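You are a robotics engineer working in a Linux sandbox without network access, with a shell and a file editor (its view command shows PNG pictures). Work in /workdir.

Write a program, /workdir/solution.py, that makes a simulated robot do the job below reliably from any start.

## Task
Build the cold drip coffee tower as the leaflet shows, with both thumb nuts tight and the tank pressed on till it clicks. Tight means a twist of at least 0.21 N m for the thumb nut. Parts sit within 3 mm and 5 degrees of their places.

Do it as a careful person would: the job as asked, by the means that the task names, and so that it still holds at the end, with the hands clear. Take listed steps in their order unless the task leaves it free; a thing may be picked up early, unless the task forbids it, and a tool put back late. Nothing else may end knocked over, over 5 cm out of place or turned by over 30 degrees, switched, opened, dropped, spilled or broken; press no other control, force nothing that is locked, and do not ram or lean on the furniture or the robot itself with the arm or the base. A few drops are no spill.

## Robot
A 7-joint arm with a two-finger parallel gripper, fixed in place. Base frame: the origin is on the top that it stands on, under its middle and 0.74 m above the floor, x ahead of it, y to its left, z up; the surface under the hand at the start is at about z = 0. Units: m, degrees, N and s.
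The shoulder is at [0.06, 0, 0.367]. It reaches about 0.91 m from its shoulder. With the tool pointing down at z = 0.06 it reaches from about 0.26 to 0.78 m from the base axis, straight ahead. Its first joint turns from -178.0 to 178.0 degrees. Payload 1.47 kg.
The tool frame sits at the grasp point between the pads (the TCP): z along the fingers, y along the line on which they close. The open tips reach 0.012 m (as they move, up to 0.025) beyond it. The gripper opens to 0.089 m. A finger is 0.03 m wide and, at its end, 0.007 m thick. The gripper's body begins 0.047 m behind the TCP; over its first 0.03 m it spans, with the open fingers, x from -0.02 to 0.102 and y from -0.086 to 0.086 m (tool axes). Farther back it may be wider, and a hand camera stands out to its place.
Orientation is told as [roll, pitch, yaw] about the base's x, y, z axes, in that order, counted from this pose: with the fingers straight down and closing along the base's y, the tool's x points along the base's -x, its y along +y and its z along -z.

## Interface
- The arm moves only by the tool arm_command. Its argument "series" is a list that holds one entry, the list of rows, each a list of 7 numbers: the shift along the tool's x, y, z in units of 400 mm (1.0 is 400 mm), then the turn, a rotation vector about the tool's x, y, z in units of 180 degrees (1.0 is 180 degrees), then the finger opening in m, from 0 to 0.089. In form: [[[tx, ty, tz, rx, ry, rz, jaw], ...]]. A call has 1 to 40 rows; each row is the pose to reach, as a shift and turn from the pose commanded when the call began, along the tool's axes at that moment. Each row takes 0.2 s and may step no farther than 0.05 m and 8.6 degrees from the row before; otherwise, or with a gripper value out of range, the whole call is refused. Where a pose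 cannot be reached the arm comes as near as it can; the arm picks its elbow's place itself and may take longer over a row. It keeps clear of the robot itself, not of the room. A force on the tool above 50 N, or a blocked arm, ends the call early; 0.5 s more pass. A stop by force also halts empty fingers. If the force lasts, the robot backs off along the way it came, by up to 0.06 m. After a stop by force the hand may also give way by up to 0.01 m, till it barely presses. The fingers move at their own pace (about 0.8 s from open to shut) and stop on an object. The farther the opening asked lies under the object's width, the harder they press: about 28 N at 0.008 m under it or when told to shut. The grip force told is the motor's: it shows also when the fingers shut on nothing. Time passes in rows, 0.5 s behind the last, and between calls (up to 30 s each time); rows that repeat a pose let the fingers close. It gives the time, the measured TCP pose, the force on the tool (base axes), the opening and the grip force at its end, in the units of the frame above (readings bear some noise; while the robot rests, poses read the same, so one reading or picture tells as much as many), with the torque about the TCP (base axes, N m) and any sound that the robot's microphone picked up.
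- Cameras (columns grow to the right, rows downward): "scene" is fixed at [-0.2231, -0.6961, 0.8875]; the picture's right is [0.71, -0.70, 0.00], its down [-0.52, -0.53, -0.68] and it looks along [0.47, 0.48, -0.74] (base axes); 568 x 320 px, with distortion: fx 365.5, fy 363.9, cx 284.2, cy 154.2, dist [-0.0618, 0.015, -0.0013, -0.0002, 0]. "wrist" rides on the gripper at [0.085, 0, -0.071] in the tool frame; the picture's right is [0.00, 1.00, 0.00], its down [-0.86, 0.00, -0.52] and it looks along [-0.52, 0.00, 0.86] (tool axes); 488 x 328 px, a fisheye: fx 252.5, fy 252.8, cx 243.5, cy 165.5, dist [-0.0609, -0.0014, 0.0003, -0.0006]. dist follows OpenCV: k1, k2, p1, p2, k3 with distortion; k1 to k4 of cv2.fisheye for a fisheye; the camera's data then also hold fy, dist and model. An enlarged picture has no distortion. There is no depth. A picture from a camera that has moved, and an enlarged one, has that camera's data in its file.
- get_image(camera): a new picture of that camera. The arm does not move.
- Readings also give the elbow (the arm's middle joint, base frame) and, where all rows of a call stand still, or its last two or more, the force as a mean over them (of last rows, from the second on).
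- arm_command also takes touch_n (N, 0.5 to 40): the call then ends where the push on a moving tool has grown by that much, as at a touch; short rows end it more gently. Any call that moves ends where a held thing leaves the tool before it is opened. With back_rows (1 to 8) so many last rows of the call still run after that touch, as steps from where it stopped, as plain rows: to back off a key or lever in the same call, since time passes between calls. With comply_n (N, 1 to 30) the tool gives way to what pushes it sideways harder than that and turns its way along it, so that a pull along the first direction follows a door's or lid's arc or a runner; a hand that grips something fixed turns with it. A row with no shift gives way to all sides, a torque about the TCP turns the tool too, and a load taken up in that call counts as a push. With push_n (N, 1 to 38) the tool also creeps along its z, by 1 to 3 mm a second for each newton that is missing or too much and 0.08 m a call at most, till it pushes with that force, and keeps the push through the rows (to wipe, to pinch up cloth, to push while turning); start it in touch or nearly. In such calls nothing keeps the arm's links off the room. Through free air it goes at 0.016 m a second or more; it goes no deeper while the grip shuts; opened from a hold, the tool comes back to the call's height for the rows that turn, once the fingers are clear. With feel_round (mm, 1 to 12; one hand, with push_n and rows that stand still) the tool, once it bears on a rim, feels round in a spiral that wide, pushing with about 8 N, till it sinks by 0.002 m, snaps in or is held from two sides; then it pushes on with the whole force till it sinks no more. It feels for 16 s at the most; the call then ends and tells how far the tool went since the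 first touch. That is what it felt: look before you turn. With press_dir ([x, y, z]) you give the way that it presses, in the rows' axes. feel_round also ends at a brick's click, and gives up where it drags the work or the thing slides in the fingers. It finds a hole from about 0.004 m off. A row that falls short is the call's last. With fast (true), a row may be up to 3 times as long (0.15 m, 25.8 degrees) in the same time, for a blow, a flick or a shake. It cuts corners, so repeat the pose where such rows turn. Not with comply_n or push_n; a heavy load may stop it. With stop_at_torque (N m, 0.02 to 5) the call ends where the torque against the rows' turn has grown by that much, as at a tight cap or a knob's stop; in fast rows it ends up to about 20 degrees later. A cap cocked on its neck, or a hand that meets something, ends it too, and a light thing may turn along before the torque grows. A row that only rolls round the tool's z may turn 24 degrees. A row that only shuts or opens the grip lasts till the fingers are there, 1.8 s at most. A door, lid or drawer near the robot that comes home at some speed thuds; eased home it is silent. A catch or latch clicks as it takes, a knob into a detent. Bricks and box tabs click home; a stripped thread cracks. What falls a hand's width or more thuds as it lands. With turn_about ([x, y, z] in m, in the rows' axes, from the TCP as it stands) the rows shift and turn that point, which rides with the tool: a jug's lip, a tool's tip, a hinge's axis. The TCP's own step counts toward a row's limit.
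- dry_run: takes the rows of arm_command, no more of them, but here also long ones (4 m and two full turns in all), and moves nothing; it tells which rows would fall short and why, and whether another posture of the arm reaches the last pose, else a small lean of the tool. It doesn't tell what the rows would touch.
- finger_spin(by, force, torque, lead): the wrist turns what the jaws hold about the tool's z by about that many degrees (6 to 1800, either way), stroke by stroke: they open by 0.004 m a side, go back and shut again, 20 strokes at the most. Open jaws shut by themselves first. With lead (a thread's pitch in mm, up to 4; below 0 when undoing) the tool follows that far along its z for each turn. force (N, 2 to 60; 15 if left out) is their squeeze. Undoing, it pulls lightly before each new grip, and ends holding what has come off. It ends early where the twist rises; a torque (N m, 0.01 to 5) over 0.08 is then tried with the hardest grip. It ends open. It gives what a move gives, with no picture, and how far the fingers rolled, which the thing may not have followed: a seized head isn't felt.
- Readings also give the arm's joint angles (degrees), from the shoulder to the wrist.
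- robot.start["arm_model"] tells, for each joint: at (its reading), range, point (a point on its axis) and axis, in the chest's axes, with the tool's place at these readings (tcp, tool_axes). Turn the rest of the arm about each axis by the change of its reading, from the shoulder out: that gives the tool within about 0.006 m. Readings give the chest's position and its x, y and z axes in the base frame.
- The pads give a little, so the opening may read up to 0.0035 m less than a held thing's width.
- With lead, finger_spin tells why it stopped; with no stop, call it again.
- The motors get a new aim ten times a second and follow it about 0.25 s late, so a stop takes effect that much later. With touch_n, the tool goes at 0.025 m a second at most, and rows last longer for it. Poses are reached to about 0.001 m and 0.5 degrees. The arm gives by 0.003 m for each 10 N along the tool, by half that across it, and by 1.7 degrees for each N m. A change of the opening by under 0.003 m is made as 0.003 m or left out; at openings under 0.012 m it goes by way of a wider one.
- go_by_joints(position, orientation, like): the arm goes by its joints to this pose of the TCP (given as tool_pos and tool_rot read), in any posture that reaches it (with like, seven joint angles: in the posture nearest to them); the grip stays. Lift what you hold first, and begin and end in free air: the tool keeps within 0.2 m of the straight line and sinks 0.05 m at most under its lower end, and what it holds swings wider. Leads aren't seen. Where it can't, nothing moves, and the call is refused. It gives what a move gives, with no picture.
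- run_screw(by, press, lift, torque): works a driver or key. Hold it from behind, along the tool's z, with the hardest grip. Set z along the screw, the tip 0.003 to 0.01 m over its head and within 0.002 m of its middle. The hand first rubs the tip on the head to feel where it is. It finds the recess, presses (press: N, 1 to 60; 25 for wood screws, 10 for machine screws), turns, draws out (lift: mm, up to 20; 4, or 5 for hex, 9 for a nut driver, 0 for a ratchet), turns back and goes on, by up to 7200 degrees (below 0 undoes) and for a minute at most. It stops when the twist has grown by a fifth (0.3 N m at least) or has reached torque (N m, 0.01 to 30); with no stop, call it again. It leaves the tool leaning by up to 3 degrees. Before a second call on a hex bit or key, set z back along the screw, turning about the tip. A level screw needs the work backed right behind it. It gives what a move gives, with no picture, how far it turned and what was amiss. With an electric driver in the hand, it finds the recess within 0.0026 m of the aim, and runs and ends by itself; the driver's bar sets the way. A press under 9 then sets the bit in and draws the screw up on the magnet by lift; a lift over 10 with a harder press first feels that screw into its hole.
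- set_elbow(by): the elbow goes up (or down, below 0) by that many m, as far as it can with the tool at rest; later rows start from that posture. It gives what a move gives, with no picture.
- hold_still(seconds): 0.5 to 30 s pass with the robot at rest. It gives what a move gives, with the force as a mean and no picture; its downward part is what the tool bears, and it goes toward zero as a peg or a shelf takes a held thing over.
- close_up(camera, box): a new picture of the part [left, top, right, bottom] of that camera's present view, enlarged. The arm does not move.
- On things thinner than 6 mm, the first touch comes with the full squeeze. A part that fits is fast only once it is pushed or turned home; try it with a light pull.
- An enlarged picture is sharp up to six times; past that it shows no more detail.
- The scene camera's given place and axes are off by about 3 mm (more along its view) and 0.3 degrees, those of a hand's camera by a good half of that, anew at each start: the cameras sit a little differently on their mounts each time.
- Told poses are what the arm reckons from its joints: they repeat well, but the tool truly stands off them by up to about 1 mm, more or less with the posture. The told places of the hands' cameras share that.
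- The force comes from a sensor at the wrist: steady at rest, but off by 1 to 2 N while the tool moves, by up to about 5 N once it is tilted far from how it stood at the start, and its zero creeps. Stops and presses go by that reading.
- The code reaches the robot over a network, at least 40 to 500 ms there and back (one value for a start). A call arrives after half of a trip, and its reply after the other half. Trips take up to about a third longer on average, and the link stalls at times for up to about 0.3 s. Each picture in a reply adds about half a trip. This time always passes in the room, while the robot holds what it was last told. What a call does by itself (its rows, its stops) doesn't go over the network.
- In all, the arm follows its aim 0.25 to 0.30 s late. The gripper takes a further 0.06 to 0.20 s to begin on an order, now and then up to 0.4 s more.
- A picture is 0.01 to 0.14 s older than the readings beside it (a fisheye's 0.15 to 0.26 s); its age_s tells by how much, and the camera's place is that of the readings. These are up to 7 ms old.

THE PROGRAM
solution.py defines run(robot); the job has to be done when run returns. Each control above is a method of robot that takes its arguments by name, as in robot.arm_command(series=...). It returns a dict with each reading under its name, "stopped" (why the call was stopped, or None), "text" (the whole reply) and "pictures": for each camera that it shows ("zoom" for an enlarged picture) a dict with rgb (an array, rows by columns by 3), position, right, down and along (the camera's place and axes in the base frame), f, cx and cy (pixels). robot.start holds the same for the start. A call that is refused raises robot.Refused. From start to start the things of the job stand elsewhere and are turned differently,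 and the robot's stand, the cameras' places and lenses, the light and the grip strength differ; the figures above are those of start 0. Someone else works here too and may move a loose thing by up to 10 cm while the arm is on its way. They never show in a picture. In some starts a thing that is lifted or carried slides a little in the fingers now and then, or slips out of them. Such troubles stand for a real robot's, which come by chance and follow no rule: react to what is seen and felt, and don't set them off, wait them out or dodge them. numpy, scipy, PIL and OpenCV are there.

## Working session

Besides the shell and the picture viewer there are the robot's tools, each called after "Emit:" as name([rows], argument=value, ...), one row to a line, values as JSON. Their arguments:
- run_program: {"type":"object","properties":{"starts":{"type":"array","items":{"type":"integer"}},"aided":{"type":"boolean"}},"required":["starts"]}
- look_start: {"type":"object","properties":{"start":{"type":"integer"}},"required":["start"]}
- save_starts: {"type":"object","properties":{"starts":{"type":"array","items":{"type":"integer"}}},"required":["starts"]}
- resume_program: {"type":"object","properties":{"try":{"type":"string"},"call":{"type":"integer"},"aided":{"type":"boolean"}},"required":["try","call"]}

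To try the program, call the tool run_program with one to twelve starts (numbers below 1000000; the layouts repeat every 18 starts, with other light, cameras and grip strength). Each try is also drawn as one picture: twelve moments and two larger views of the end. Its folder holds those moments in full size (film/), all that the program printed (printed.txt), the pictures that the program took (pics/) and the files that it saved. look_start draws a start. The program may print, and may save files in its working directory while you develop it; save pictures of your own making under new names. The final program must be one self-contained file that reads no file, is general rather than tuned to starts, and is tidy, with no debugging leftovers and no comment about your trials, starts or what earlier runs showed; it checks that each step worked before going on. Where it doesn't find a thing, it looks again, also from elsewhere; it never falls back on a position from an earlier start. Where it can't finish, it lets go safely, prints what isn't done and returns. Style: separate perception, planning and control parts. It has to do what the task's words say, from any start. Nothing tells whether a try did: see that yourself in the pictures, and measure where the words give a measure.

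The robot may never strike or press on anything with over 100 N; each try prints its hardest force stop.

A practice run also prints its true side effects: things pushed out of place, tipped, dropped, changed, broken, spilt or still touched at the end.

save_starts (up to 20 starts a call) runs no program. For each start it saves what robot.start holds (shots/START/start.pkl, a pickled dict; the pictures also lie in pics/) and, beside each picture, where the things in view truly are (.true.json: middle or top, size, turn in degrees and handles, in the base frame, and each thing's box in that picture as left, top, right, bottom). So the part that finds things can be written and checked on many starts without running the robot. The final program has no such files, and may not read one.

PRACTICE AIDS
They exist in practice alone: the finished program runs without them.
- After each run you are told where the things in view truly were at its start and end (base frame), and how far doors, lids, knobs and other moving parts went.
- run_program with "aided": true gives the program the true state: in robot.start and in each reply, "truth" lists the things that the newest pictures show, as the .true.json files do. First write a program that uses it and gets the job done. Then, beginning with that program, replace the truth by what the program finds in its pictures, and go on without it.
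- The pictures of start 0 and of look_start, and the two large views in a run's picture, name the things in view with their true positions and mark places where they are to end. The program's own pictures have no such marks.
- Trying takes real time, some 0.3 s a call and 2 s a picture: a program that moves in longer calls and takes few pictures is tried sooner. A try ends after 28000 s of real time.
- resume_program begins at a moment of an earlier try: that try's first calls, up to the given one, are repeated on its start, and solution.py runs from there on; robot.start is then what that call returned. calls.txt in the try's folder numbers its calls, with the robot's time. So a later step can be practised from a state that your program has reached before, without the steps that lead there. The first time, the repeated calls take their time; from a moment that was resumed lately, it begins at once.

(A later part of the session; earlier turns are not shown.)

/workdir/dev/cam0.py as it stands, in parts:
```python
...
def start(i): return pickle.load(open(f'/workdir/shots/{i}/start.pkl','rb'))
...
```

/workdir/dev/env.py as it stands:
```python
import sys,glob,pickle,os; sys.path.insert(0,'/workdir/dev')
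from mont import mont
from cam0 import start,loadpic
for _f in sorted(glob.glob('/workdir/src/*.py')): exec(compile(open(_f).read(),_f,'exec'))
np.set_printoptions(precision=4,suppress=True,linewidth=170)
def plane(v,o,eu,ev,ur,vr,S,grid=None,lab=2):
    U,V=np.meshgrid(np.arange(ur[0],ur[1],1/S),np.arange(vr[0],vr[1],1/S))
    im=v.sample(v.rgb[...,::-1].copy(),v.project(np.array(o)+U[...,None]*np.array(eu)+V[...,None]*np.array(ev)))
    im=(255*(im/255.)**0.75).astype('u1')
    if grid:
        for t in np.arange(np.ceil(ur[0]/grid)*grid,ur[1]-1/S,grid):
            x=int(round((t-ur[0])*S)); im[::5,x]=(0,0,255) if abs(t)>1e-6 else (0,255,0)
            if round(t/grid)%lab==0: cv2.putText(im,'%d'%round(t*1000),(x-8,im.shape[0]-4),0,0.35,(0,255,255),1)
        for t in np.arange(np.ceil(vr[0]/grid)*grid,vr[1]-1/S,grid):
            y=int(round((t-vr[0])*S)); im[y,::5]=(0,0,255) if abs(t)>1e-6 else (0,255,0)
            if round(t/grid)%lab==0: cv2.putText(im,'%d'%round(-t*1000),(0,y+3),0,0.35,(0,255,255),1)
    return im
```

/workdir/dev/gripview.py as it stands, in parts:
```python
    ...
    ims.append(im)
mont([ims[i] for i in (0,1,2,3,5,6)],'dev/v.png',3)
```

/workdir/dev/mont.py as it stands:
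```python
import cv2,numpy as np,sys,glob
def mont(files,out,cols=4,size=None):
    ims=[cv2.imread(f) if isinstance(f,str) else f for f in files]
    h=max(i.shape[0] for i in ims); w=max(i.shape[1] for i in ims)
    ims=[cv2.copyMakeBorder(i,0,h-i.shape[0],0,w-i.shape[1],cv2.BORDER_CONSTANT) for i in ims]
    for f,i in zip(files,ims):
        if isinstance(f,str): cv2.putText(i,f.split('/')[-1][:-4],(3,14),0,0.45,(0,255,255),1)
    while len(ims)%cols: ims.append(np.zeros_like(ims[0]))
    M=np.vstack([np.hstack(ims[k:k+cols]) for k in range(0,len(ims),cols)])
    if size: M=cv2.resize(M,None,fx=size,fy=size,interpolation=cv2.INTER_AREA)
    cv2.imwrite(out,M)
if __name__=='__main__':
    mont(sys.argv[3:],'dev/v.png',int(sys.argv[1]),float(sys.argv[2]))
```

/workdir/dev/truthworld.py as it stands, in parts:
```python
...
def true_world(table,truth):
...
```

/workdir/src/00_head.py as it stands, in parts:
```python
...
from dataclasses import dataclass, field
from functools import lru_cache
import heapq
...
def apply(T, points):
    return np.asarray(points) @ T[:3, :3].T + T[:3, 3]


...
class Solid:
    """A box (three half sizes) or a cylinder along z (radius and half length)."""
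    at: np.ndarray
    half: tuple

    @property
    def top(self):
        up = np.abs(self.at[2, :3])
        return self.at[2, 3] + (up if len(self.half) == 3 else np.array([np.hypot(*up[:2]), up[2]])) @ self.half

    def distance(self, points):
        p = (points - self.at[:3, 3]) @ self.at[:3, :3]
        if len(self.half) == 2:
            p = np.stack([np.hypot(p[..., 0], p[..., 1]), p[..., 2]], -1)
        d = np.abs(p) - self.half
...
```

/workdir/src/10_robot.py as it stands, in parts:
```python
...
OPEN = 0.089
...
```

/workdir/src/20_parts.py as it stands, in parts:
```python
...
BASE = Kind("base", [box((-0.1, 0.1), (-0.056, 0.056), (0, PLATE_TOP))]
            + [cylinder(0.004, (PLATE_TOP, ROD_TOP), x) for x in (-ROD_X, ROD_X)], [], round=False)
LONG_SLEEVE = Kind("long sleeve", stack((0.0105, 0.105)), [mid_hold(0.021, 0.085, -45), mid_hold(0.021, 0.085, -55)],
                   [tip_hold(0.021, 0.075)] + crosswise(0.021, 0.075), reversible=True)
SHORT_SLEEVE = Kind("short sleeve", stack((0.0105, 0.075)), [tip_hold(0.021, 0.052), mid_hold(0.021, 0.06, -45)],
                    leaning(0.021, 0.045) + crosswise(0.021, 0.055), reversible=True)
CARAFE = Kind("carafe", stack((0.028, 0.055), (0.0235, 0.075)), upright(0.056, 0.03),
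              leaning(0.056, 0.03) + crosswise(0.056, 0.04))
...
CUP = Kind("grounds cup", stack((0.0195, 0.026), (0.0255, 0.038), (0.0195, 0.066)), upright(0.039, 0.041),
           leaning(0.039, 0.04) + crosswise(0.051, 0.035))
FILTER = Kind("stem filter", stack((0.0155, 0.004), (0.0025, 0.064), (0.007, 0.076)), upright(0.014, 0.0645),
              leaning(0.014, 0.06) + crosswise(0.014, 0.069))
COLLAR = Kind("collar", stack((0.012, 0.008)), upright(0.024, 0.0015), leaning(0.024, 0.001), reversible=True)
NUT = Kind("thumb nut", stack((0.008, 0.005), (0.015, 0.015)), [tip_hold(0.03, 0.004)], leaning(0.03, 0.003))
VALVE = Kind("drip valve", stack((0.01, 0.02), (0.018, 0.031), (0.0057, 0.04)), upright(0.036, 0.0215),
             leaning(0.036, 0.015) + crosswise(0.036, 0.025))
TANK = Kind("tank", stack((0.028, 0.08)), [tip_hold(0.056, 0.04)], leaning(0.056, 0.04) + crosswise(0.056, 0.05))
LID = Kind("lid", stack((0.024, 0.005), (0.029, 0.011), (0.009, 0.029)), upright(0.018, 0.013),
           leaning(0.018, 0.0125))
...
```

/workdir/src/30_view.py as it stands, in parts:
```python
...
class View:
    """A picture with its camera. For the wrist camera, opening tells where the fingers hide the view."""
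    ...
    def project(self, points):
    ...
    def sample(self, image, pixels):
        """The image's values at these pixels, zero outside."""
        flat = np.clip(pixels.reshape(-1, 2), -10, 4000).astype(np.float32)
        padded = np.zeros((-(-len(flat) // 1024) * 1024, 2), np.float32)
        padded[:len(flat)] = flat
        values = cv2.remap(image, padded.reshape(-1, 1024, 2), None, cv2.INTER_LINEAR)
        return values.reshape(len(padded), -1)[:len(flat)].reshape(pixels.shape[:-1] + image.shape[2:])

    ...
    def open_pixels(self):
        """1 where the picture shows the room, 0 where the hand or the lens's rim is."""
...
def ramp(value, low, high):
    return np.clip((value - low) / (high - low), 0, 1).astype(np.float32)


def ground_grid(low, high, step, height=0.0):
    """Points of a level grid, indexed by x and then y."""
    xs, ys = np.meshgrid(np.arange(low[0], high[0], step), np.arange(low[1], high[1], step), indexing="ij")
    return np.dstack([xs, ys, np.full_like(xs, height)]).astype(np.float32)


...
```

Emit:
run_program(starts=[56,58,59,61,62,63,64,66,67,70], aided=true)

```text
start 56: the program ran to its end; ended at 68 s after 75 calls; force stops 0; side effects: none; picture: runs/013_start56/film.png
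truly, at the start (base frame, m): drip tower base middle [0.276, -0.115, 0.122], turned -128.0 degrees; long sleeve middle [0.672, 0.059, 0.063], turned -135.0 degrees; short sleeve middle [0.601, 0.059, 0.048], turned 78.0 degrees; rod collar middle [0.559, 0.125, 0.004], turned -97.0 degrees; long sleeve middle [0.622, 0.01, 0.063], turned -135.0 degrees; short sleeve middle [0.589, -0.123, 0.01], turned -136.0 degrees; rod collar middle [0.496, 0.268, 0.004], turned -65.0 degrees; wide hole shelf middle [0.332, 0.139, 0.025], turned -115.0 degrees; small hole shelf middle [0.412, 0.102, 0.025], turned -115.0 degrees; small carafe middle [0.15, -0.502, 0.037], turned 49.0 degrees; grounds cup middle [0.395, -0.182, 0.033], turned 84.0 degrees; stem filter middle [-0.104, -0.351, 0.038], turned 149.0 degrees; drip valve middle [0.059, -0.269, 0.02], turned 91.0 degrees; tank lid middle [0.083, -0.36, 0.015], turned 75.0 degrees; thumb nut middle [0.718, -0.085, 0.008], turned -27.0 degrees; thumb nut middle [0.654, 0.167, 0.008], turned 171.0 degrees
truly, at the end (base frame, m): drip tower base middle [0.276, -0.115, 0.122], turned -128.0 degrees; long sleeve middle [0.672, 0.059, 0.063], turned -135.0 degrees; short sleeve middle [0.601, 0.059, 0.048], turned 78.0 degrees; long sleeve middle [0.622, 0.01, 0.063], turned -135.0 degrees; short sleeve middle [0.589, -0.123, 0.01], turned -136.0 degrees; rod collar middle [0.496, 0.268, 0.004], turned -65.0 degrees; wide hole shelf middle [0.332, 0.139, 0.025], turned -115.0 degrees; small hole shelf middle [0.412, 0.102, 0.025], turned -115.0 degrees; small carafe middle [0.15, -0.502, 0.037], turned 49.0 degrees; grounds cup middle [0.395, -0.182, 0.033], turned 84.0 degrees; stem filter middle [-0.104, -0.351,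 0.038], turned 149.0 degrees; drip valve middle [0.059, -0.269, 0.02], turned 91.0 degrees; tank lid middle [0.083, -0.36, 0.015], turned 75.0 degrees; thumb nut middle [0.718, -0.085, 0.008], turned -27.0 degrees; thumb nut middle [0.654, 0.167, 0.008], turned 171.0 degrees; water tank middle [0.181, -0.278, 0.028], turned 43.0 degrees

start 58: the program ran to its end; ended at 71 s after 73 calls; force stops 0; side effects: none; picture: runs/013_start58/film.png
truly, at the start (base frame, m): drip tower base middle [0.249, -0.276, 0.122], turned -87.0 degrees; long sleeve middle [0.465, 0.154, 0.063], turned -104.0 degrees; short sleeve middle [0.373, -0.232, 0.038], turned 152.0 degrees; rod collar middle [0.544, 0.059, 0.004], turned -161.0 degrees; long sleeve middle [0.448, 0.086, 0.063], turned -104.0 degrees; short sleeve middle [0.392, -0.418, 0.038], turned -67.0 degrees; rod collar middle [0.418, -0.234, 0.004], turned 171.0 degrees; wide hole shelf middle [0.17, 0.002, 0.025], turned -83.0 degrees; small hole shelf middle [0.257, 0.012, 0.025], turned -83.0 degrees; small carafe middle [0.271, -0.565, 0.037], turned 87.0 degrees; grounds cup middle [0.162, -0.592, 0.033], turned -115.0 degrees; stem filter middle [0.148, -0.299, 0.038], turned -28.0 degrees; drip valve middle [0.312, -0.457, 0.02], turned -114.0 degrees; tank lid middle [0.445, -0.635, 0.015], turned 117.0 degrees; thumb nut middle [0.422, -0.111, 0.008], turned 89.0 degrees; thumb nut middle [0.393, 0.154, 0.018], turned 93.0 degrees
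truly, at the end (base frame, m): drip tower base middle [0.249, -0.276, 0.122], turned -87.0 degrees; long sleeve middle [0.465, 0.154, 0.063], turned -104.0 degrees; short sleeve middle [0.373, -0.232, 0.038], turned 152.0 degrees; rod collar middle [0.544, 0.059, 0.004], turned -161.0 degrees; long sleeve middle [0.448, 0.086, 0.063], turned -104.0 degrees; short sleeve middle [0.392, -0.418, 0.038], turned -67.0 degrees; rod collar middle [0.418, -0.234, 0.004], turned 171.0 degrees; wide hole shelf middle [0.17, 0.002, 0.025], turned -83.0 degrees; small hole shelf middle [0.257, 0.012, 0.025], turned -83.0 degrees; small carafe middle [0.271, -0.565, 0.037], turned 87.0 degrees; grounds cup middle [0.162, -0.592, 0.033], turned -115.0 degrees; stem filter middle [0.148, -0.299, 0.038], turned -28.0 degrees; drip valve middle [0.312, -0.457, 0.02], turned -114.0 degrees; tank lid middle [0.445, -0.635, 0.015], turned 117.0 degrees; thumb nut middle [0.422, -0.111, 0.008], turned 89.0 degrees; thumb nut middle [0.393, 0.154, 0.018], turned 93.0 degrees

start 59: the program ran to its end; ended at 50 s after 63 calls; force stops 0; side effects: none; picture: runs/013_start59/film.png
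truly, at the start (base frame, m): drip tower base middle [0.27, -0.159, 0.122], turned -104.0 degrees; long sleeve middle [0.419, 0.279, 0.063], turned -88.0 degrees; short sleeve middle [0.347, -0.007, 0.038], turned -119.0 degrees; rod collar middle [0.433, 0.355, 0.004], turned -101.0 degrees; long sleeve middle [0.422, 0.209, 0.063], turned -88.0 degrees; short sleeve middle [0.626, 0.169, 0.038], turned 79.0 degrees; rod collar middle [0.363, 0.292, 0.014], turned -48.0 degrees; wide hole shelf middle [0.17, 0.092, 0.025], turned -75.0 degrees; small hole shelf middle [0.255, 0.115, 0.025], turned -75.0 degrees; small carafe middle [0.42, -0.273, 0.037], turned -174.0 degrees; grounds cup middle [0.09, -0.247, 0.033], turned 4.0 degrees; stem filter middle [0.061, -0.419, 0.038], turned -17.0 degrees; drip valve middle [0.319, -0.35, 0.02], turned -82.0 degrees; tank lid middle [0.259, -0.572, 0.015], turned -156.0 degrees; thumb nut middle [0.407, -0.007, 0.008], turned -65.0 degrees; thumb nut middle [0.203, 0.279, 0.008], turned -171.0 degrees
truly, at the end (base frame, m): drip tower base middle [0.27, -0.159, 0.122], turned -104.0 degrees; long sleeve middle [0.419, 0.279, 0.063], turned -88.0 degrees; short sleeve middle [0.347, -0.007, 0.038], turned -119.0 degrees; rod collar middle [0.433, 0.355, 0.004], turned -101.0 degrees; long sleeve middle [0.422, 0.209, 0.063], turned -88.0 degrees; short sleeve middle [0.626, 0.169, 0.038], turned 79.0 degrees; rod collar middle [0.363, 0.292, 0.014], turned -48.0 degrees; wide hole shelf middle [0.17, 0.092, 0.025], turned -75.0 degrees; small hole shelf middle [0.255, 0.115, 0.025], turned -75.0 degrees; small carafe middle [0.42, -0.273, 0.037], turned -174.0 degrees; grounds cup middle [0.09, -0.247, 0.033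], turned 4.0 degrees; stem filter middle [0.061, -0.419, 0.038], turned -17.0 degrees; drip valve middle [0.319, -0.35, 0.02], turned -82.0 degrees; tank lid middle [0.259, -0.572, 0.015], turned -156.0 degrees; thumb nut middle [0.407, -0.007, 0.008], turned -65.0 degrees; thumb nut middle [0.203, 0.279, 0.008], turned -171.0 degrees

start 61: the program ran to its end; ended at 84 s after 71 calls; force stops 0; side effects: none; picture: runs/013_start61/film.png
truly, at the start (base frame, m): drip tower base middle [0.413, -0.117, 0.122], turned 24.0 degrees; long sleeve middle [0.742, 0.13, 0.063], turned -135.0 degrees; short sleeve middle [0.684, -0.056, 0.038], turned 151.0 degrees; rod collar middle [0.55, 0.181, 0.004], turned -121.0 degrees; long sleeve middle [0.693, 0.08, 0.063], turned -135.0 degrees; short sleeve middle [0.542, 0.045, 0.048], turned 65.0 degrees; wide hole shelf middle [0.325, 0.184, 0.025], turned -119.0 degrees; small hole shelf middle [0.402, 0.142, 0.025], turned -119.0 degrees; small carafe middle [0.067, -0.192, 0.037], turned 155.0 degrees; grounds cup middle [0.224, 0.003, 0.033], turned 143.0 degrees; stem filter middle [0.169, 0.107, 0.038], turned -57.0 degrees; drip valve middle [0.001, -0.281, 0.02], turned -179.0 degrees; tank lid middle [0.187, -0.263, 0.015], turned -165.0 degrees; thumb nut middle [0.721, -0.016, 0.008], turned 154.0 degrees; thumb nut middle [0.672, 0.138, 0.018], turned -14.0 degrees; water tank middle [0.186, -0.442, 0.028], turned 134.0 degrees
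truly, at the end (base frame, m): drip tower base middle [0.413, -0.117, 0.122], turned 24.0 degrees; long sleeve middle [0.742, 0.13, 0.063], turned -135.0 degrees; short sleeve middle [0.684, -0.056, 0.038], turned 151.0 degrees; rod collar middle [0.55, 0.181, 0.004], turned -121.0 degrees; long sleeve middle [0.693, 0.08, 0.063], turned -135.0 degrees; short sleeve middle [0.542, 0.045, 0.048], turned 65.0 degrees; rod collar middle [0.844, 0.072, 0.004], turned 172.0 degrees; wide hole shelf middle [0.325, 0.184, 0.025], turned -119.0 degrees; small hole shelf middle [0.402, 0.142, 0.025], turned -119.0 degrees; small carafe middle [0.067, -0.192, 0.037], turned 155.0 degrees; grounds cup middle [0.224, 0.003, 0.033], turned 143.0 degrees; stem filter middle [0.169, 0.107, 0.038], turned -57.0 degrees; drip valve middle [0.001, -0.281, 0.02], turned -179.0 degrees; tank lid middle [0.187, -0.263, 0.015], turned -165.0 degrees; thumb nut middle [0.721, -0.016, 0.008], turned 154.0 degrees; thumb nut middle [0.672, 0.138, 0.018], turned -14.0 degrees

start 62: the program ran to its end; ended at 54 s after 67 calls; force stops 0; side effects: none; picture: runs/013_start62/film.png
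truly, at the start (base frame, m): drip tower base middle [0.28, 0.039, 0.122], turned -83.0 degrees; long sleeve middle [0.428, 0.394, 0.063], turned -100.0 degrees; short sleeve middle [0.407, 0.491, 0.038], turned -123.0 degrees; rod collar middle [0.588, 0.395, 0.004], turned -136.0 degrees; long sleeve middle [0.416, 0.325, 0.063], turned -100.0 degrees; short sleeve middle [0.53, 0.356, 0.038], turned -161.0 degrees; rod collar middle [0.47, 0.507, 0.004], turned -4.0 degrees; wide hole shelf middle [0.12, 0.285, 0.025], turned -75.0 degrees; small hole shelf middle [0.205, 0.307, 0.025], turned -75.0 degrees; grounds cup middle [0.416, -0.076, 0.033], turned 107.0 degrees; stem filter middle [0.219, -0.138, 0.038], turned 71.0 degrees; drip valve middle [0.355, -0.186, 0.02], turned 93.0 degrees; tank lid middle [0.239, -0.436, 0.015], turned 5.0 degrees; thumb nut middle [0.23, 0.477, 0.008], turned 165.0 degrees; thumb nut middle [0.401, 0.091, 0.008], turned -132.0 degrees; water tank middle [0.294, -0.34, 0.028], turned 158.0 degrees
truly, at the end (base frame, m): drip tower base middle [0.28, 0.039, 0.122], turned -83.0 degrees; long sleeve middle [0.428, 0.394, 0.063], turned -100.0 degrees; short sleeve middle [0.407, 0.491, 0.038], turned -123.0 degrees; rod collar middle [0.588, 0.395, 0.004], turned -136.0 degrees; long sleeve middle [0.416, 0.325, 0.063], turned -100.0 degrees; short sleeve middle [0.53, 0.356, 0.038], turned -161.0 degrees; rod collar middle [0.47, 0.507, 0.004], turned -4.0 degrees; wide hole shelf middle [0.12, 0.285, 0.025], turned -75.0 degrees; small hole shelf middle [0.205, 0.307, 0.025], turned -75.0 degrees; small carafe middle [0.083, -0.251, 0.037], turned 149.0 degrees; grounds cup middle [0.416, -0.076, 0.033], turned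 107.0 degrees; stem filter middle [0.219, -0.138, 0.038], turned 71.0 degrees; drip valve middle [0.355, -0.186, 0.02], turned 93.0 degrees; tank lid middle [0.239, -0.436, 0.015], turned 5.0 degrees; thumb nut middle [0.23, 0.477, 0.008], turned 165.0 degrees; thumb nut middle [0.401, 0.091, 0.008], turned -132.0 degrees

start 63: the program ran to its end; ended at 64 s after 75 calls; force stops 0; side effects: none; picture: runs/013_start63/film.png
truly, at the start (base frame, m): drip tower base middle [0.257, -0.187, 0.122], turned 132.0 degrees; long sleeve middle [0.633, 0.01, 0.063], turned -132.0 degrees; short sleeve middle [0.403, -0.136, 0.038], turned -8.0 degrees; rod collar middle [0.634, 0.086, 0.004], turned 118.0 degrees; long sleeve middle [0.586, -0.042, 0.063], turned -132.0 degrees; short sleeve middle [0.782, 0.019, 0.038], turned 171.0 degrees; rod collar middle [0.628, -0.143, 0.004], turned -96.0 degrees; wide hole shelf middle [0.32, 0.164, 0.025], turned -168.0 degrees; small hole shelf middle [0.338, 0.078, 0.025], turned -168.0 degrees; small carafe middle [0.095, -0.262, 0.037], turned -79.0 degrees; grounds cup middle [0.021, -0.521, 0.033], turned -77.0 degrees; stem filter middle [0.108, -0.458, 0.038], turned 67.0 degrees; drip valve middle [0.354, -0.086, 0.02], turned -175.0 degrees; tank lid middle [-0.121, -0.24, 0.015], turned 55.0 degrees; thumb nut middle [0.592, 0.206, 0.008], turned 163.0 degrees; thumb nut middle [0.42, -0.198, 0.008], turned -167.0 degrees
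truly, at the end (base frame, m): drip tower base middle [0.257, -0.187, 0.122], turned 132.0 degrees; long sleeve middle [0.633, 0.01, 0.063], turned -132.0 degrees; short sleeve middle [0.403, -0.136, 0.038], turned -8.0 degrees; long sleeve middle [0.586, -0.042, 0.063], turned -132.0 degrees; short sleeve middle [0.782, 0.019, 0.038], turned 171.0 degrees; wide hole shelf middle [0.32, 0.164, 0.025], turned -168.0 degrees; small hole shelf middle [0.338, 0.078, 0.025], turned -168.0 degrees; small carafe middle [0.095, -0.262, 0.037], turned -79.0 degrees; grounds cup middle [0.021, -0.521, 0.033], turned -77.0 degrees; stem filter middle [0.108, -0.458, 0.038], turned 67.0 degrees; drip valve middle [0.354, -0.086, 0.02], turned -175.0 degrees; tank lid middle [-0.121, -0.24, 0.015], turned 55.0 degrees; thumb nut middle [0.592, 0.206, 0.008], turned 163.0 degrees; thumb nut middle [0.42, -0.198, 0.008], turned -167.0 degrees; water tank middle [0.17, -0.364, 0.028], turned 171.0 degrees; leaflet middle [0.478, -0.348, 0.133], turned -135.0 degrees

start 64: the program ran to its end; ended at 53 s after 72 calls; force stops 0; side effects: none; picture: runs/013_start64/film.png
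truly, at the start (base frame, m): drip tower base middle [0.242, 0.223, 0.122], turned -78.0 degrees; long sleeve middle [0.433, 0.617, 0.063], turned -90.0 degrees; short sleeve middle [0.354, 0.547, 0.048], turned -139.0 degrees; rod collar middle [0.323, 0.439, 0.004], turned -25.0 degrees; long sleeve middle [0.433, 0.547, 0.063], turned -90.0 degrees; short sleeve middle [0.496, 0.469, 0.038], turned -57.0 degrees; rod collar middle [0.37, 0.326, 0.004], turned 79.0 degrees; wide hole shelf middle [0.147, 0.501, 0.025], turned -112.0 degrees; small hole shelf middle [0.229, 0.468, 0.025], turned -112.0 degrees; small carafe middle [0.379, 0.017, 0.037], turned -156.0 degrees; grounds cup middle [0.34, -0.176, 0.033], turned -131.0 degrees; stem filter middle [0.258, 0.016, 0.038], turned -82.0 degrees; drip valve middle [0.394, 0.093, 0.02], turned 113.0 degrees; tank lid middle [0.135, -0.158, 0.015], turned -42.0 degrees; thumb nut middle [0.486, 0.694, 0.008], turned -85.0 degrees; thumb nut middle [0.535, 0.519, 0.008], turned -90.0 degrees
truly, at the end (base frame, m): drip tower base middle [0.242, 0.223, 0.122], turned -78.0 degrees; long sleeve middle [0.433, 0.617, 0.063], turned -90.0 degrees; short sleeve middle [0.354, 0.547, 0.048], turned -139.0 degrees; rod collar middle [0.323, 0.439, 0.004], turned -25.0 degrees; long sleeve middle [0.433, 0.547, 0.063], turned -90.0 degrees; short sleeve middle [0.496, 0.469, 0.038], turned -57.0 degrees; rod collar middle [0.37, 0.326, 0.004], turned 79.0 degrees; wide hole shelf middle [0.147, 0.501, 0.025], turned -112.0 degrees; small hole shelf middle [0.229, 0.468, 0.025], turned -112.0 degrees; small carafe middle [0.379, 0.017, 0.037], turned -156.0 degrees; grounds cup middle [0.34, -0.176, 0.033],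 turned -131.0 degrees; stem filter middle [0.258, 0.016, 0.038], turned -82.0 degrees; drip valve middle [0.394, 0.093, 0.02], turned 113.0 degrees; tank lid middle [0.135, -0.158, 0.015], turned -42.0 degrees; thumb nut middle [0.486, 0.694, 0.008], turned -85.0 degrees; thumb nut middle [0.535, 0.519, 0.008], turned -90.0 degrees

start 66: the program ran to its end; ended at 71 s after 67 calls; force stops 0; side effects: none; picture: runs/013_start66/film.png
truly, at the start (base frame, m): drip tower base middle [0.315, -0.185, 0.122], turned -92.0 degrees; long sleeve middle [0.42, 0.205, 0.063], turned -87.0 degrees; short sleeve middle [0.405, -0.08, 0.038], turned -121.0 degrees; rod collar middle [0.218, 0.258, 0.004], turned 24.0 degrees; long sleeve middle [0.424, 0.135, 0.063], turned -87.0 degrees; short sleeve middle [0.446, -0.254, 0.038], turned -28.0 degrees; rod collar middle [0.641, 0.069, 0.004], turned -85.0 degrees; wide hole shelf middle [0.171, 0.061, 0.025], turned -75.0 degrees; small hole shelf middle [0.256, 0.083, 0.025], turned -75.0 degrees; small carafe middle [0.395, -0.522, 0.037], turned -83.0 degrees; grounds cup middle [0.009, -0.279, 0.033], turned 122.0 degrees; stem filter middle [0.199, -0.333, 0.038], turned -171.0 degrees; drip valve middle [0.19, -0.605, 0.02], turned -171.0 degrees; tank lid middle [0.394, -0.632, 0.015], turned 108.0 degrees; thumb nut middle [0.396, 0.274, 0.008], turned -160.0 degrees; thumb nut middle [0.493, 0.194, 0.008], turned -127.0 degrees
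truly, at the end (base frame, m): drip tower base middle [0.315, -0.185, 0.122], turned -92.0 degrees; long sleeve middle [0.42, 0.205, 0.063], turned -87.0 degrees; short sleeve middle [0.405, -0.08, 0.038], turned -121.0 degrees; rod collar middle [0.218, 0.258, 0.004], turned 24.0 degrees; long sleeve middle [0.424, 0.135, 0.063], turned -87.0 degrees; short sleeve middle [0.446, -0.254, 0.038], turned -28.0 degrees; wide hole shelf middle [0.171, 0.061, 0.025], turned -75.0 degrees; small hole shelf middle [0.256, 0.083, 0.025], turned -75.0 degrees; small carafe middle [0.395, -0.522, 0.037], turned -83.0 degrees; grounds cup middle [0.009, -0.279, 0.033], turned 122.0 degrees; stem filter middle [0.199, -0.333, 0.038], turned -171.0 degrees; drip valve middle [0.19, -0.605, 0.02], turned -171.0 degrees; tank lid middle [0.394, -0.632, 0.015], turned 108.0 degrees; thumb nut middle [0.396, 0.274, 0.008], turned -160.0 degrees; thumb nut middle [0.493, 0.194, 0.008], turned -127.0 degrees; water tank middle [0.271, -0.427, 0.028], turned -108.0 degrees

start 67: the program ran to its end; ended at 98 s after 70 calls; force stops 0; side effects: none; picture: runs/013_start67/film.png
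truly, at the start (base frame, m): drip tower base middle [0.26, -0.065, 0.122], turned -101.0 degrees; long sleeve middle [0.433, 0.317, 0.063], turned -90.0 degrees; short sleeve middle [0.129, 0.3, 0.038], turned -69.0 degrees; rod collar middle [0.189, 0.304, 0.004], turned -157.0 degrees; long sleeve middle [0.433, 0.247, 0.063], turned -90.0 degrees; short sleeve middle [0.414, 0.382, 0.038], turned 12.0 degrees; rod collar middle [0.551, 0.175, 0.004], turned 65.0 degrees; wide hole shelf middle [0.164, 0.168, 0.025], turned -86.0 degrees; small hole shelf middle [0.252, 0.175, 0.025], turned -86.0 degrees; small carafe middle [0.381, -0.12, 0.037], turned 85.0 degrees; grounds cup middle [0.216, -0.331, 0.033], turned 170.0 degrees; stem filter middle [0.447, -0.367, 0.038], turned -66.0 degrees; drip valve middle [0.062, -0.357, 0.02], turned 34.0 degrees; tank lid middle [0.394, -0.275, 0.015], turned -46.0 degrees; thumb nut middle [0.375, -0.038, 0.008], turned 148.0 degrees; thumb nut middle [0.442, 0.007, 0.008], turned -119.0 degrees
truly, at the end (base frame, m): drip tower base middle [0.26, -0.065, 0.122], turned -101.0 degrees; long sleeve middle [0.433, 0.317, 0.063], turned -90.0 degrees; short sleeve middle [0.129, 0.3, 0.038], turned -69.0 degrees; rod collar middle [0.189, 0.304, 0.004], turned -157.0 degrees; long sleeve middle [0.433, 0.247, 0.063], turned -90.0 degrees; short sleeve middle [0.414, 0.382, 0.038], turned 12.0 degrees; rod collar middle [0.551, 0.175, 0.004], turned 65.0 degrees; wide hole shelf middle [0.164, 0.168, 0.025], turned -86.0 degrees; small hole shelf middle [0.252, 0.175, 0.025], turned -86.0 degrees; small carafe middle [0.381, -0.12, 0.037], turned 85.0 degrees; grounds cup middle [0.216, -0.331, 0.033], turned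 170.0 degrees; stem filter middle [0.447, -0.367, 0.038], turned -66.0 degrees; drip valve middle [0.062, -0.357, 0.02], turned 34.0 degrees; tank lid middle [0.394, -0.275, 0.015], turned -46.0 degrees; thumb nut middle [0.375, -0.038, 0.008], turned 148.0 degrees; thumb nut middle [0.442, 0.007, 0.008], turned -119.0 degrees

start 70: the program ran to its end; ended at 91 s after 72 calls; force stops 0; side effects: none; picture: runs/013_start70/film.png
truly, at the start (base frame, m): drip tower base middle [0.343, 0.17, 0.122], turned 5.0 degrees; long sleeve middle [0.427, 0.589, 0.063], turned -92.0 degrees; short sleeve middle [0.286, 0.386, 0.01], turned 84.0 degrees; rod collar middle [0.492, 0.647, 0.004], turned 143.0 degrees; long sleeve middle [0.425, 0.519, 0.063], turned -92.0 degrees; short sleeve middle [0.467, 0.463, 0.038], turned -120.0 degrees; rod collar middle [0.199, 0.498, 0.004], turned 155.0 degrees; wide hole shelf middle [0.077, 0.364, 0.025], turned -113.0 degrees; small hole shelf middle [0.158, 0.33, 0.025], turned -113.0 degrees; small carafe middle [0.187, 0.103, 0.037], turned 22.0 degrees; grounds cup middle [0.389, 0.046, 0.033], turned -160.0 degrees; stem filter middle [0.2, -0.237, 0.038], turned -117.0 degrees; drip valve middle [0.416, 0.315, 0.02], turned 102.0 degrees; tank lid middle [0.419, -0.195, 0.015], turned 61.0 degrees; thumb nut middle [0.332, 0.596, 0.013], turned -71.0 degrees; thumb nut middle [0.518, 0.482, 0.008], turned 96.0 degrees
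truly, at the end (base frame, m): drip tower base middle [0.343, 0.17, 0.122], turned 5.0 degrees; long sleeve middle [0.427, 0.589, 0.063], turned -92.0 degrees; short sleeve middle [0.286, 0.386, 0.01], turned 84.0 degrees; rod collar middle [0.492, 0.647, 0.004], turned 143.0 degrees; long sleeve middle [0.425, 0.519, 0.063], turned -92.0 degrees; short sleeve middle [0.467, 0.463, 0.038], turned -120.0 degrees; rod collar middle [0.199, 0.498, 0.004], turned 155.0 degrees; wide hole shelf middle [0.077, 0.364, 0.025], turned -113.0 degrees; small hole shelf middle [0.158, 0.33, 0.025], turned -113.0 degrees; small carafe middle [0.187, 0.103, 0.037], turned 22.0 degrees; grounds cup middle [0.389, 0.046, 0.033], turned -160.0 degrees; stem filter middle [0.2, -0.237, 0.038], turned -117.0 degrees; drip valve middle [0.416, 0.315, 0.02], turned 102.0 degrees; tank lid middle [0.419, -0.195, 0.015], turned 61.0 degrees; thumb nut middle [0.332, 0.596, 0.013], turned -71.0 degrees; thumb nut middle [0.518, 0.482, 0.008], turned 96.0 degrees
```

```bash
cd /workdir
grep -h "^#\|REFUSED" runs/013_*/log.txt | cut -c1-220 | sort | uniq -c | sort -rn | head -12; cat > dev/colours.py <<'E'
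exec(open('/workdir/dev/env.py').read()); exec(open('/workdir/dev/truthworld.py').read())
import matplotlib; matplotlib.use('Agg'); import matplotlib.pyplot as plt
E
python3 -c "import matplotlib" ; python3 - <<'E'
exec(open('/workdir/dev/env.py').read()); exec(open('/workdir/dev/truthworld.py').read())
import collections
S=collections.defaultdict(list)
for f in sorted(glob.glob('runs/*/survey.pkl')):
    d=pickle.load(open(f,'rb')); table=Solid(*d['table']); w=true_world(table,d['truth']); tabs=[]
    g=apply(table.at,ground_grid((-.38,-.58),(.38,.58),0.02,0.02).reshape(-1,3))
    for p in d['survey']:
        v=View(p,OPEN); L=np.log(v.rgb.astype('f4')+6); free=v.open_pixels(); px=v.project(g); c=v.sample(L,px)[v.sample(free,px)>0.9]; c=c[c[:,2]-c[:,0]>0.2]; ref=np.median(c,0); tabs.append(ref)
        def add(name,P):
            px=v.project(P); ok=v.sample(free,px)>0.9; S[name]+=list(v.sample(L,px)[ok]-ref)
        S['table']+=list(c[::10]-ref)
        a=np.linspace(0,6.28,8); U=np.c_[np.cos(a),np.sin(a),0*a]
        for t in w.loose+[w.base]:
            if t.at[2,2]<0.99 and t.kind is not TANK: continue
            k=t.kind
            P={LONG_SLEEVE:Z*np.array([[.03],[.06],[.09]]),SHORT_SLEEVE:Z*np.array([[.03],[.06]]),CARAFE:U*.012+Z*.02,CUP:U*.01+Z*.05,FILTER:U*.01+Z*.004,COLLAR:U*.007+Z*.007,NUT:U*.01+Z*.015,VALVE:U*.012+Z*.031,LID:U*.02+Z*.011,TANK:U*.01+Z*.04,BASE:U*.045+Z*.022}.get(k,np.array([[.045,0,.01],[-.045,0,.01]]))
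            add(k.name,apply(t.at,P))
            if k is CUP: add('flange',apply(t.at,U*.023+Z*.036))
            if k is FILTER: add('knob',apply(t.at,[Z*.07]))
            if k is LONG_SLEEVE: add('board',apply(t.at,U*.03))
    print(f[5:16],np.round(np.exp(np.median(tabs,0))-6),'exposure spread %.2f'%np.ptp(np.array(tabs)[:,1]),'cast spread',np.round(np.ptp(np.array(tabs)[:,2]-np.array(tabs)[:,0]),2))
for k,c in S.items():
    c=np.array(c); F=np.c_[c[:,0]-c[:,1],c[:,1]-c[:,2],c[:,1]]
    print('%-17s'%k,'%5d'%len(c),' '.join('%s %s'%(n,np.round(np.percentile(F[:,i],[5,25,50,75,95]),2)) for i,n in enumerate(('r-g','g-b','lum'))))
E
```

```text
      1 # fail there is no free way for the arm
008_start19 [108. 131. 157.] exposure spread 0.24 cast spread 0.02
010_start18 [ 96. 114. 141.] exposure spread 0.24 cast spread 0.03
010_start32 [ 99. 126. 159.] exposure spread 0.17 cast spread 0.03
011_start39 [107. 125. 147.] exposure spread 0.24 cast spread 0.03
011_start53 [ 92. 121. 151.] exposure spread 0.16 cast spread 0.04
013_start56 [ 95. 112. 131.] exposure spread 0.19 cast spread 0.03
013_start58 [ 93. 115. 148.] exposure spread 0.20 cast spread 0.02
013_start59 [108. 126. 147.] exposure spread 0.20 cast spread 0.02
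013_start61 [ 98. 113. 140.] exposure spread 0.18 cast spread 0.04
013_start62 [ 93. 110. 124.] exposure spread 0.17 cast spread 0.03
013_start63 [104. 119. 140.] exposure spread 0.14 cast spread 0.04
013_start64 [111. 139. 176.] exposure spread 0.18 cast spread 0.05
013_start66 [102. 119. 138.] exposure spread 0.29 cast spread 0.03
013_start67 [ 99. 116. 136.] exposure spread 0.17 cast spread 0.03
013_start70 [ 99. 120. 146.] exposure spread 0.17 cast spread 0.04
table             10933 r-g [-0.03 -0.01  0.    0.02  0.04] g-b [-0.03 -0.01  0.    0.02  0.04] lum [-0.48 -0.11 -0.    0.08  0.19]
long sleeve         474 r-g [0.46 0.59 0.75 0.86 0.98] g-b [0.25 0.37 0.47 0.57 0.75] lum [-2.59 -2.27 -2.06 -1.61 -0.78]
board              1371 r-g [-0.    0.27  0.39  0.44  0.84] g-b [-0.01  0.22  0.54  0.59  0.71] lum [-2.25 -0.51 -0.12  0.12  0.23]
short sleeve        313 r-g [0.42 0.57 0.69 0.8  0.93] g-b [0.16 0.3  0.4  0.51 0.68] lum [-2.57 -2.24 -1.95 -1.46 -0.71]
collar             1283 r-g [-0.17  0.02  0.11  0.17  0.25] g-b [-0.17 -0.02  0.04  0.11  0.21] lum [-2.14 -1.56 -1.21 -0.79  0.37]
wide-hole shelf      94 r-g [0.43 0.49 0.55 0.61 0.69] g-b [0.26 0.32 0.39 0.47 0.59] lum [-1.42 -1.14 -0.87 -0.68 -0.5 ]
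small-hole shelf    133 r-g [0.44 0.5  0.55 0.61 0.65] g-b [0.3  0.35 0.42 0.48 0.55] lum [-1.03 -0.83 -0.71 -0.59 -0.46]
carafe              592 r-g [-0.02 -0.01  0.01  0.03  0.1 ] g-b [0.06 0.07 0.09 0.1  0.14] lum [-0.12 -0.06 -0.01  0.04  0.17]
grounds cup         534 r-g [0.2  0.51 0.66 0.76 0.85] g-b [0.18 0.45 0.64 0.8  1.35] lum [-1.17 -0.97 -0.82 -0.57  0.62]
flange              537 r-g [0.21 0.3  0.43 0.56 0.82] g-b [0.27 0.5  0.72 0.92 1.21] lum [-0.9  -0.5  -0.22  0.19  0.58]
stem filter         584 r-g [0.09 0.13 0.16 0.17 0.19] g-b [0.07 0.12 0.14 0.15 0.18] lum [-0.26  0.01  0.13  0.22  0.44]
knob                 62 r-g [-0.15 -0.01  0.14  0.18  0.21] g-b [-0.14 -0.03  0.08  0.11  0.14] lum [-1.8  -1.48 -1.27 -0.98 -0.63]
drip valve          563 r-g [0.19 0.31 0.41 0.49 0.57] g-b [0.32 0.84 1.08 1.27 1.47] lum [-0.55 -0.19  0.09  0.42  0.62]
lid                 654 r-g [0.38 0.48 0.56 0.63 0.71] g-b [0.19 0.31 0.39 0.48 0.59] lum [-1.42 -1.22 -1.07 -0.91 -0.67]
thumb nut          1204 r-g [0.19 0.32 0.42 0.49 0.55] g-b [0.2  0.7  1.02 1.19 1.41] lum [-0.63 -0.29 -0.04  0.32  0.64]
tank                502 r-g [0.03 0.05 0.07 0.08 0.11] g-b [0.11 0.12 0.13 0.15 0.17] lum [-0.    0.11  0.18  0.24  0.47]
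base                562 r-g [0.41 0.49 0.55 0.6  0.67] g-b [0.25 0.34 0.41 0.47 0.62] lum [-1.29 -1.09 -0.91 -0.71 -0.5 ]Traceback (most recent call last):
  File "<string>", line 1, in <module>
    import matplotlib
ModuleNotFoundError: No module named 'matplotlib'
```

```bash
cd /workdir; cat > src/35_detect.py <<'E'


# ======================================================================================
# Perception: finding things by their colours
# ======================================================================================

def table_tint(views):
    """The table top's log red/green and green/blue ratios; other colours are told against them."""
    ratios = np.concatenate([-np.diff(view.levels, axis=2)[view.rgb[..., 2] > 70][::7] for view in views])
    return np.median(ratios[(ratios[:, 0] < -0.07) & (ratios[:, 1] < -0.07)], axis=0)


def materials(view, tint):
    """For each material, how much each pixel looks like it (0 to 1)."""
    levels = cv2.GaussianBlur(view.levels, (0, 0), 0.6)
    red, yellow = np.moveaxis(-np.diff(levels, axis=2) - tint, 2, 0)
    off = np.hypot(red, yellow)
    bare = levels[..., 1][(off < 0.05) & (view.rgb[..., 2] > 40)]
    light = levels[..., 1] - (np.percentile(bare, 60) if bare.size > 2000 else 4.8)
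    grey = ramp(red, 0.4, 0.28) * ramp(yellow, 0.42, 0.3)
    brass = np.maximum(ramp(yellow - 0.3 * red, 0.52, 0.68), ramp(light, 0.25, 0.4) * ramp(yellow, 0.25, 0.4))
    return {"table": ramp(off, 0.075, 0.045) * ramp(light, -1.7, -1.3),
            "glass": ramp(yellow, 0.035, 0.07) * ramp(yellow - red, 0.0, 0.04) * grey * ramp(light, -0.8, -0.5),
            "white": ramp(red, 0.07, 0.12) * ramp(yellow, 0.04, 0.09) * grey * ramp(light, -0.6, -0.3),
            "black": grey * np.maximum(ramp(light, -0.55, -0.85) * ramp(off, 0.05, 0.11), ramp(light, -1.3, -1.7)),
            "walnut": ramp(red, 0.22, 0.4) * ramp(light, -0.25, -0.55) * ramp(yellow - red, 0.1, -0.02),
            "beech": ramp(red, 0.22, 0.33) * ramp(yellow - red, -0.02, 0.08) * ramp(light, -1.5, -1.1) * (1 - brass),
            "brass": brass * ramp(light, -1.6, -1.1),
            "amber": ramp(red, 0.25, 0.45) * ramp(yellow, 0.3, 0.5) * ramp(light, -1.7, -1.3)}
E
python3 - <<'E'
s=open('src/30_view.py').read()
s=s.replace('''    @property
    def tool(self):''','''    @cached_property
    def levels(self):
        """Log brightness, in which shade changes differences little."""
        return np.log(self.rgb.astype(np.float32) + 6)

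    @property
    def tool(self):''')
open('src/30_view.py','w').write(s)
s=open('src/00_head.py').read()
s=s.replace('from functools import lru_cache','from functools import cached_property, lru_cache')
open('src/00_head.py','w').write(s)
exec(open('/workdir/dev/env.py').read())
C={'table':(90,60,40),'glass':(255,255,0),'white':(255,255,255),'black':(255,0,255),'walnut':(0,0,200),'beech':(0,170,0),'brass':(0,255,255)}
ims=[]
for r,ks in (('013_start62',(2,7)),('013_start70',(3,8)),('013_start56',(3,7))):
    d=pickle.load(open(f'runs/{r}/survey.pkl','rb')); V=[View(p,OPEN) for p in d['survey']]; tint=table_tint(V); print(tint)
    for k in ks:
        M=materials(V[k],tint); ims+=[V[k].rgb[...,::-1].copy(),np.clip(sum(M[n][...,None]*np.array(c) for n,c in C.items()),0,255).astype('u1')]
mont(ims,'dev/v.png',4,0.85)
E
```

```text
[-0.151  -0.1141]
[-0.1809 -0.1911]
[-0.1501 -0.1529]
```

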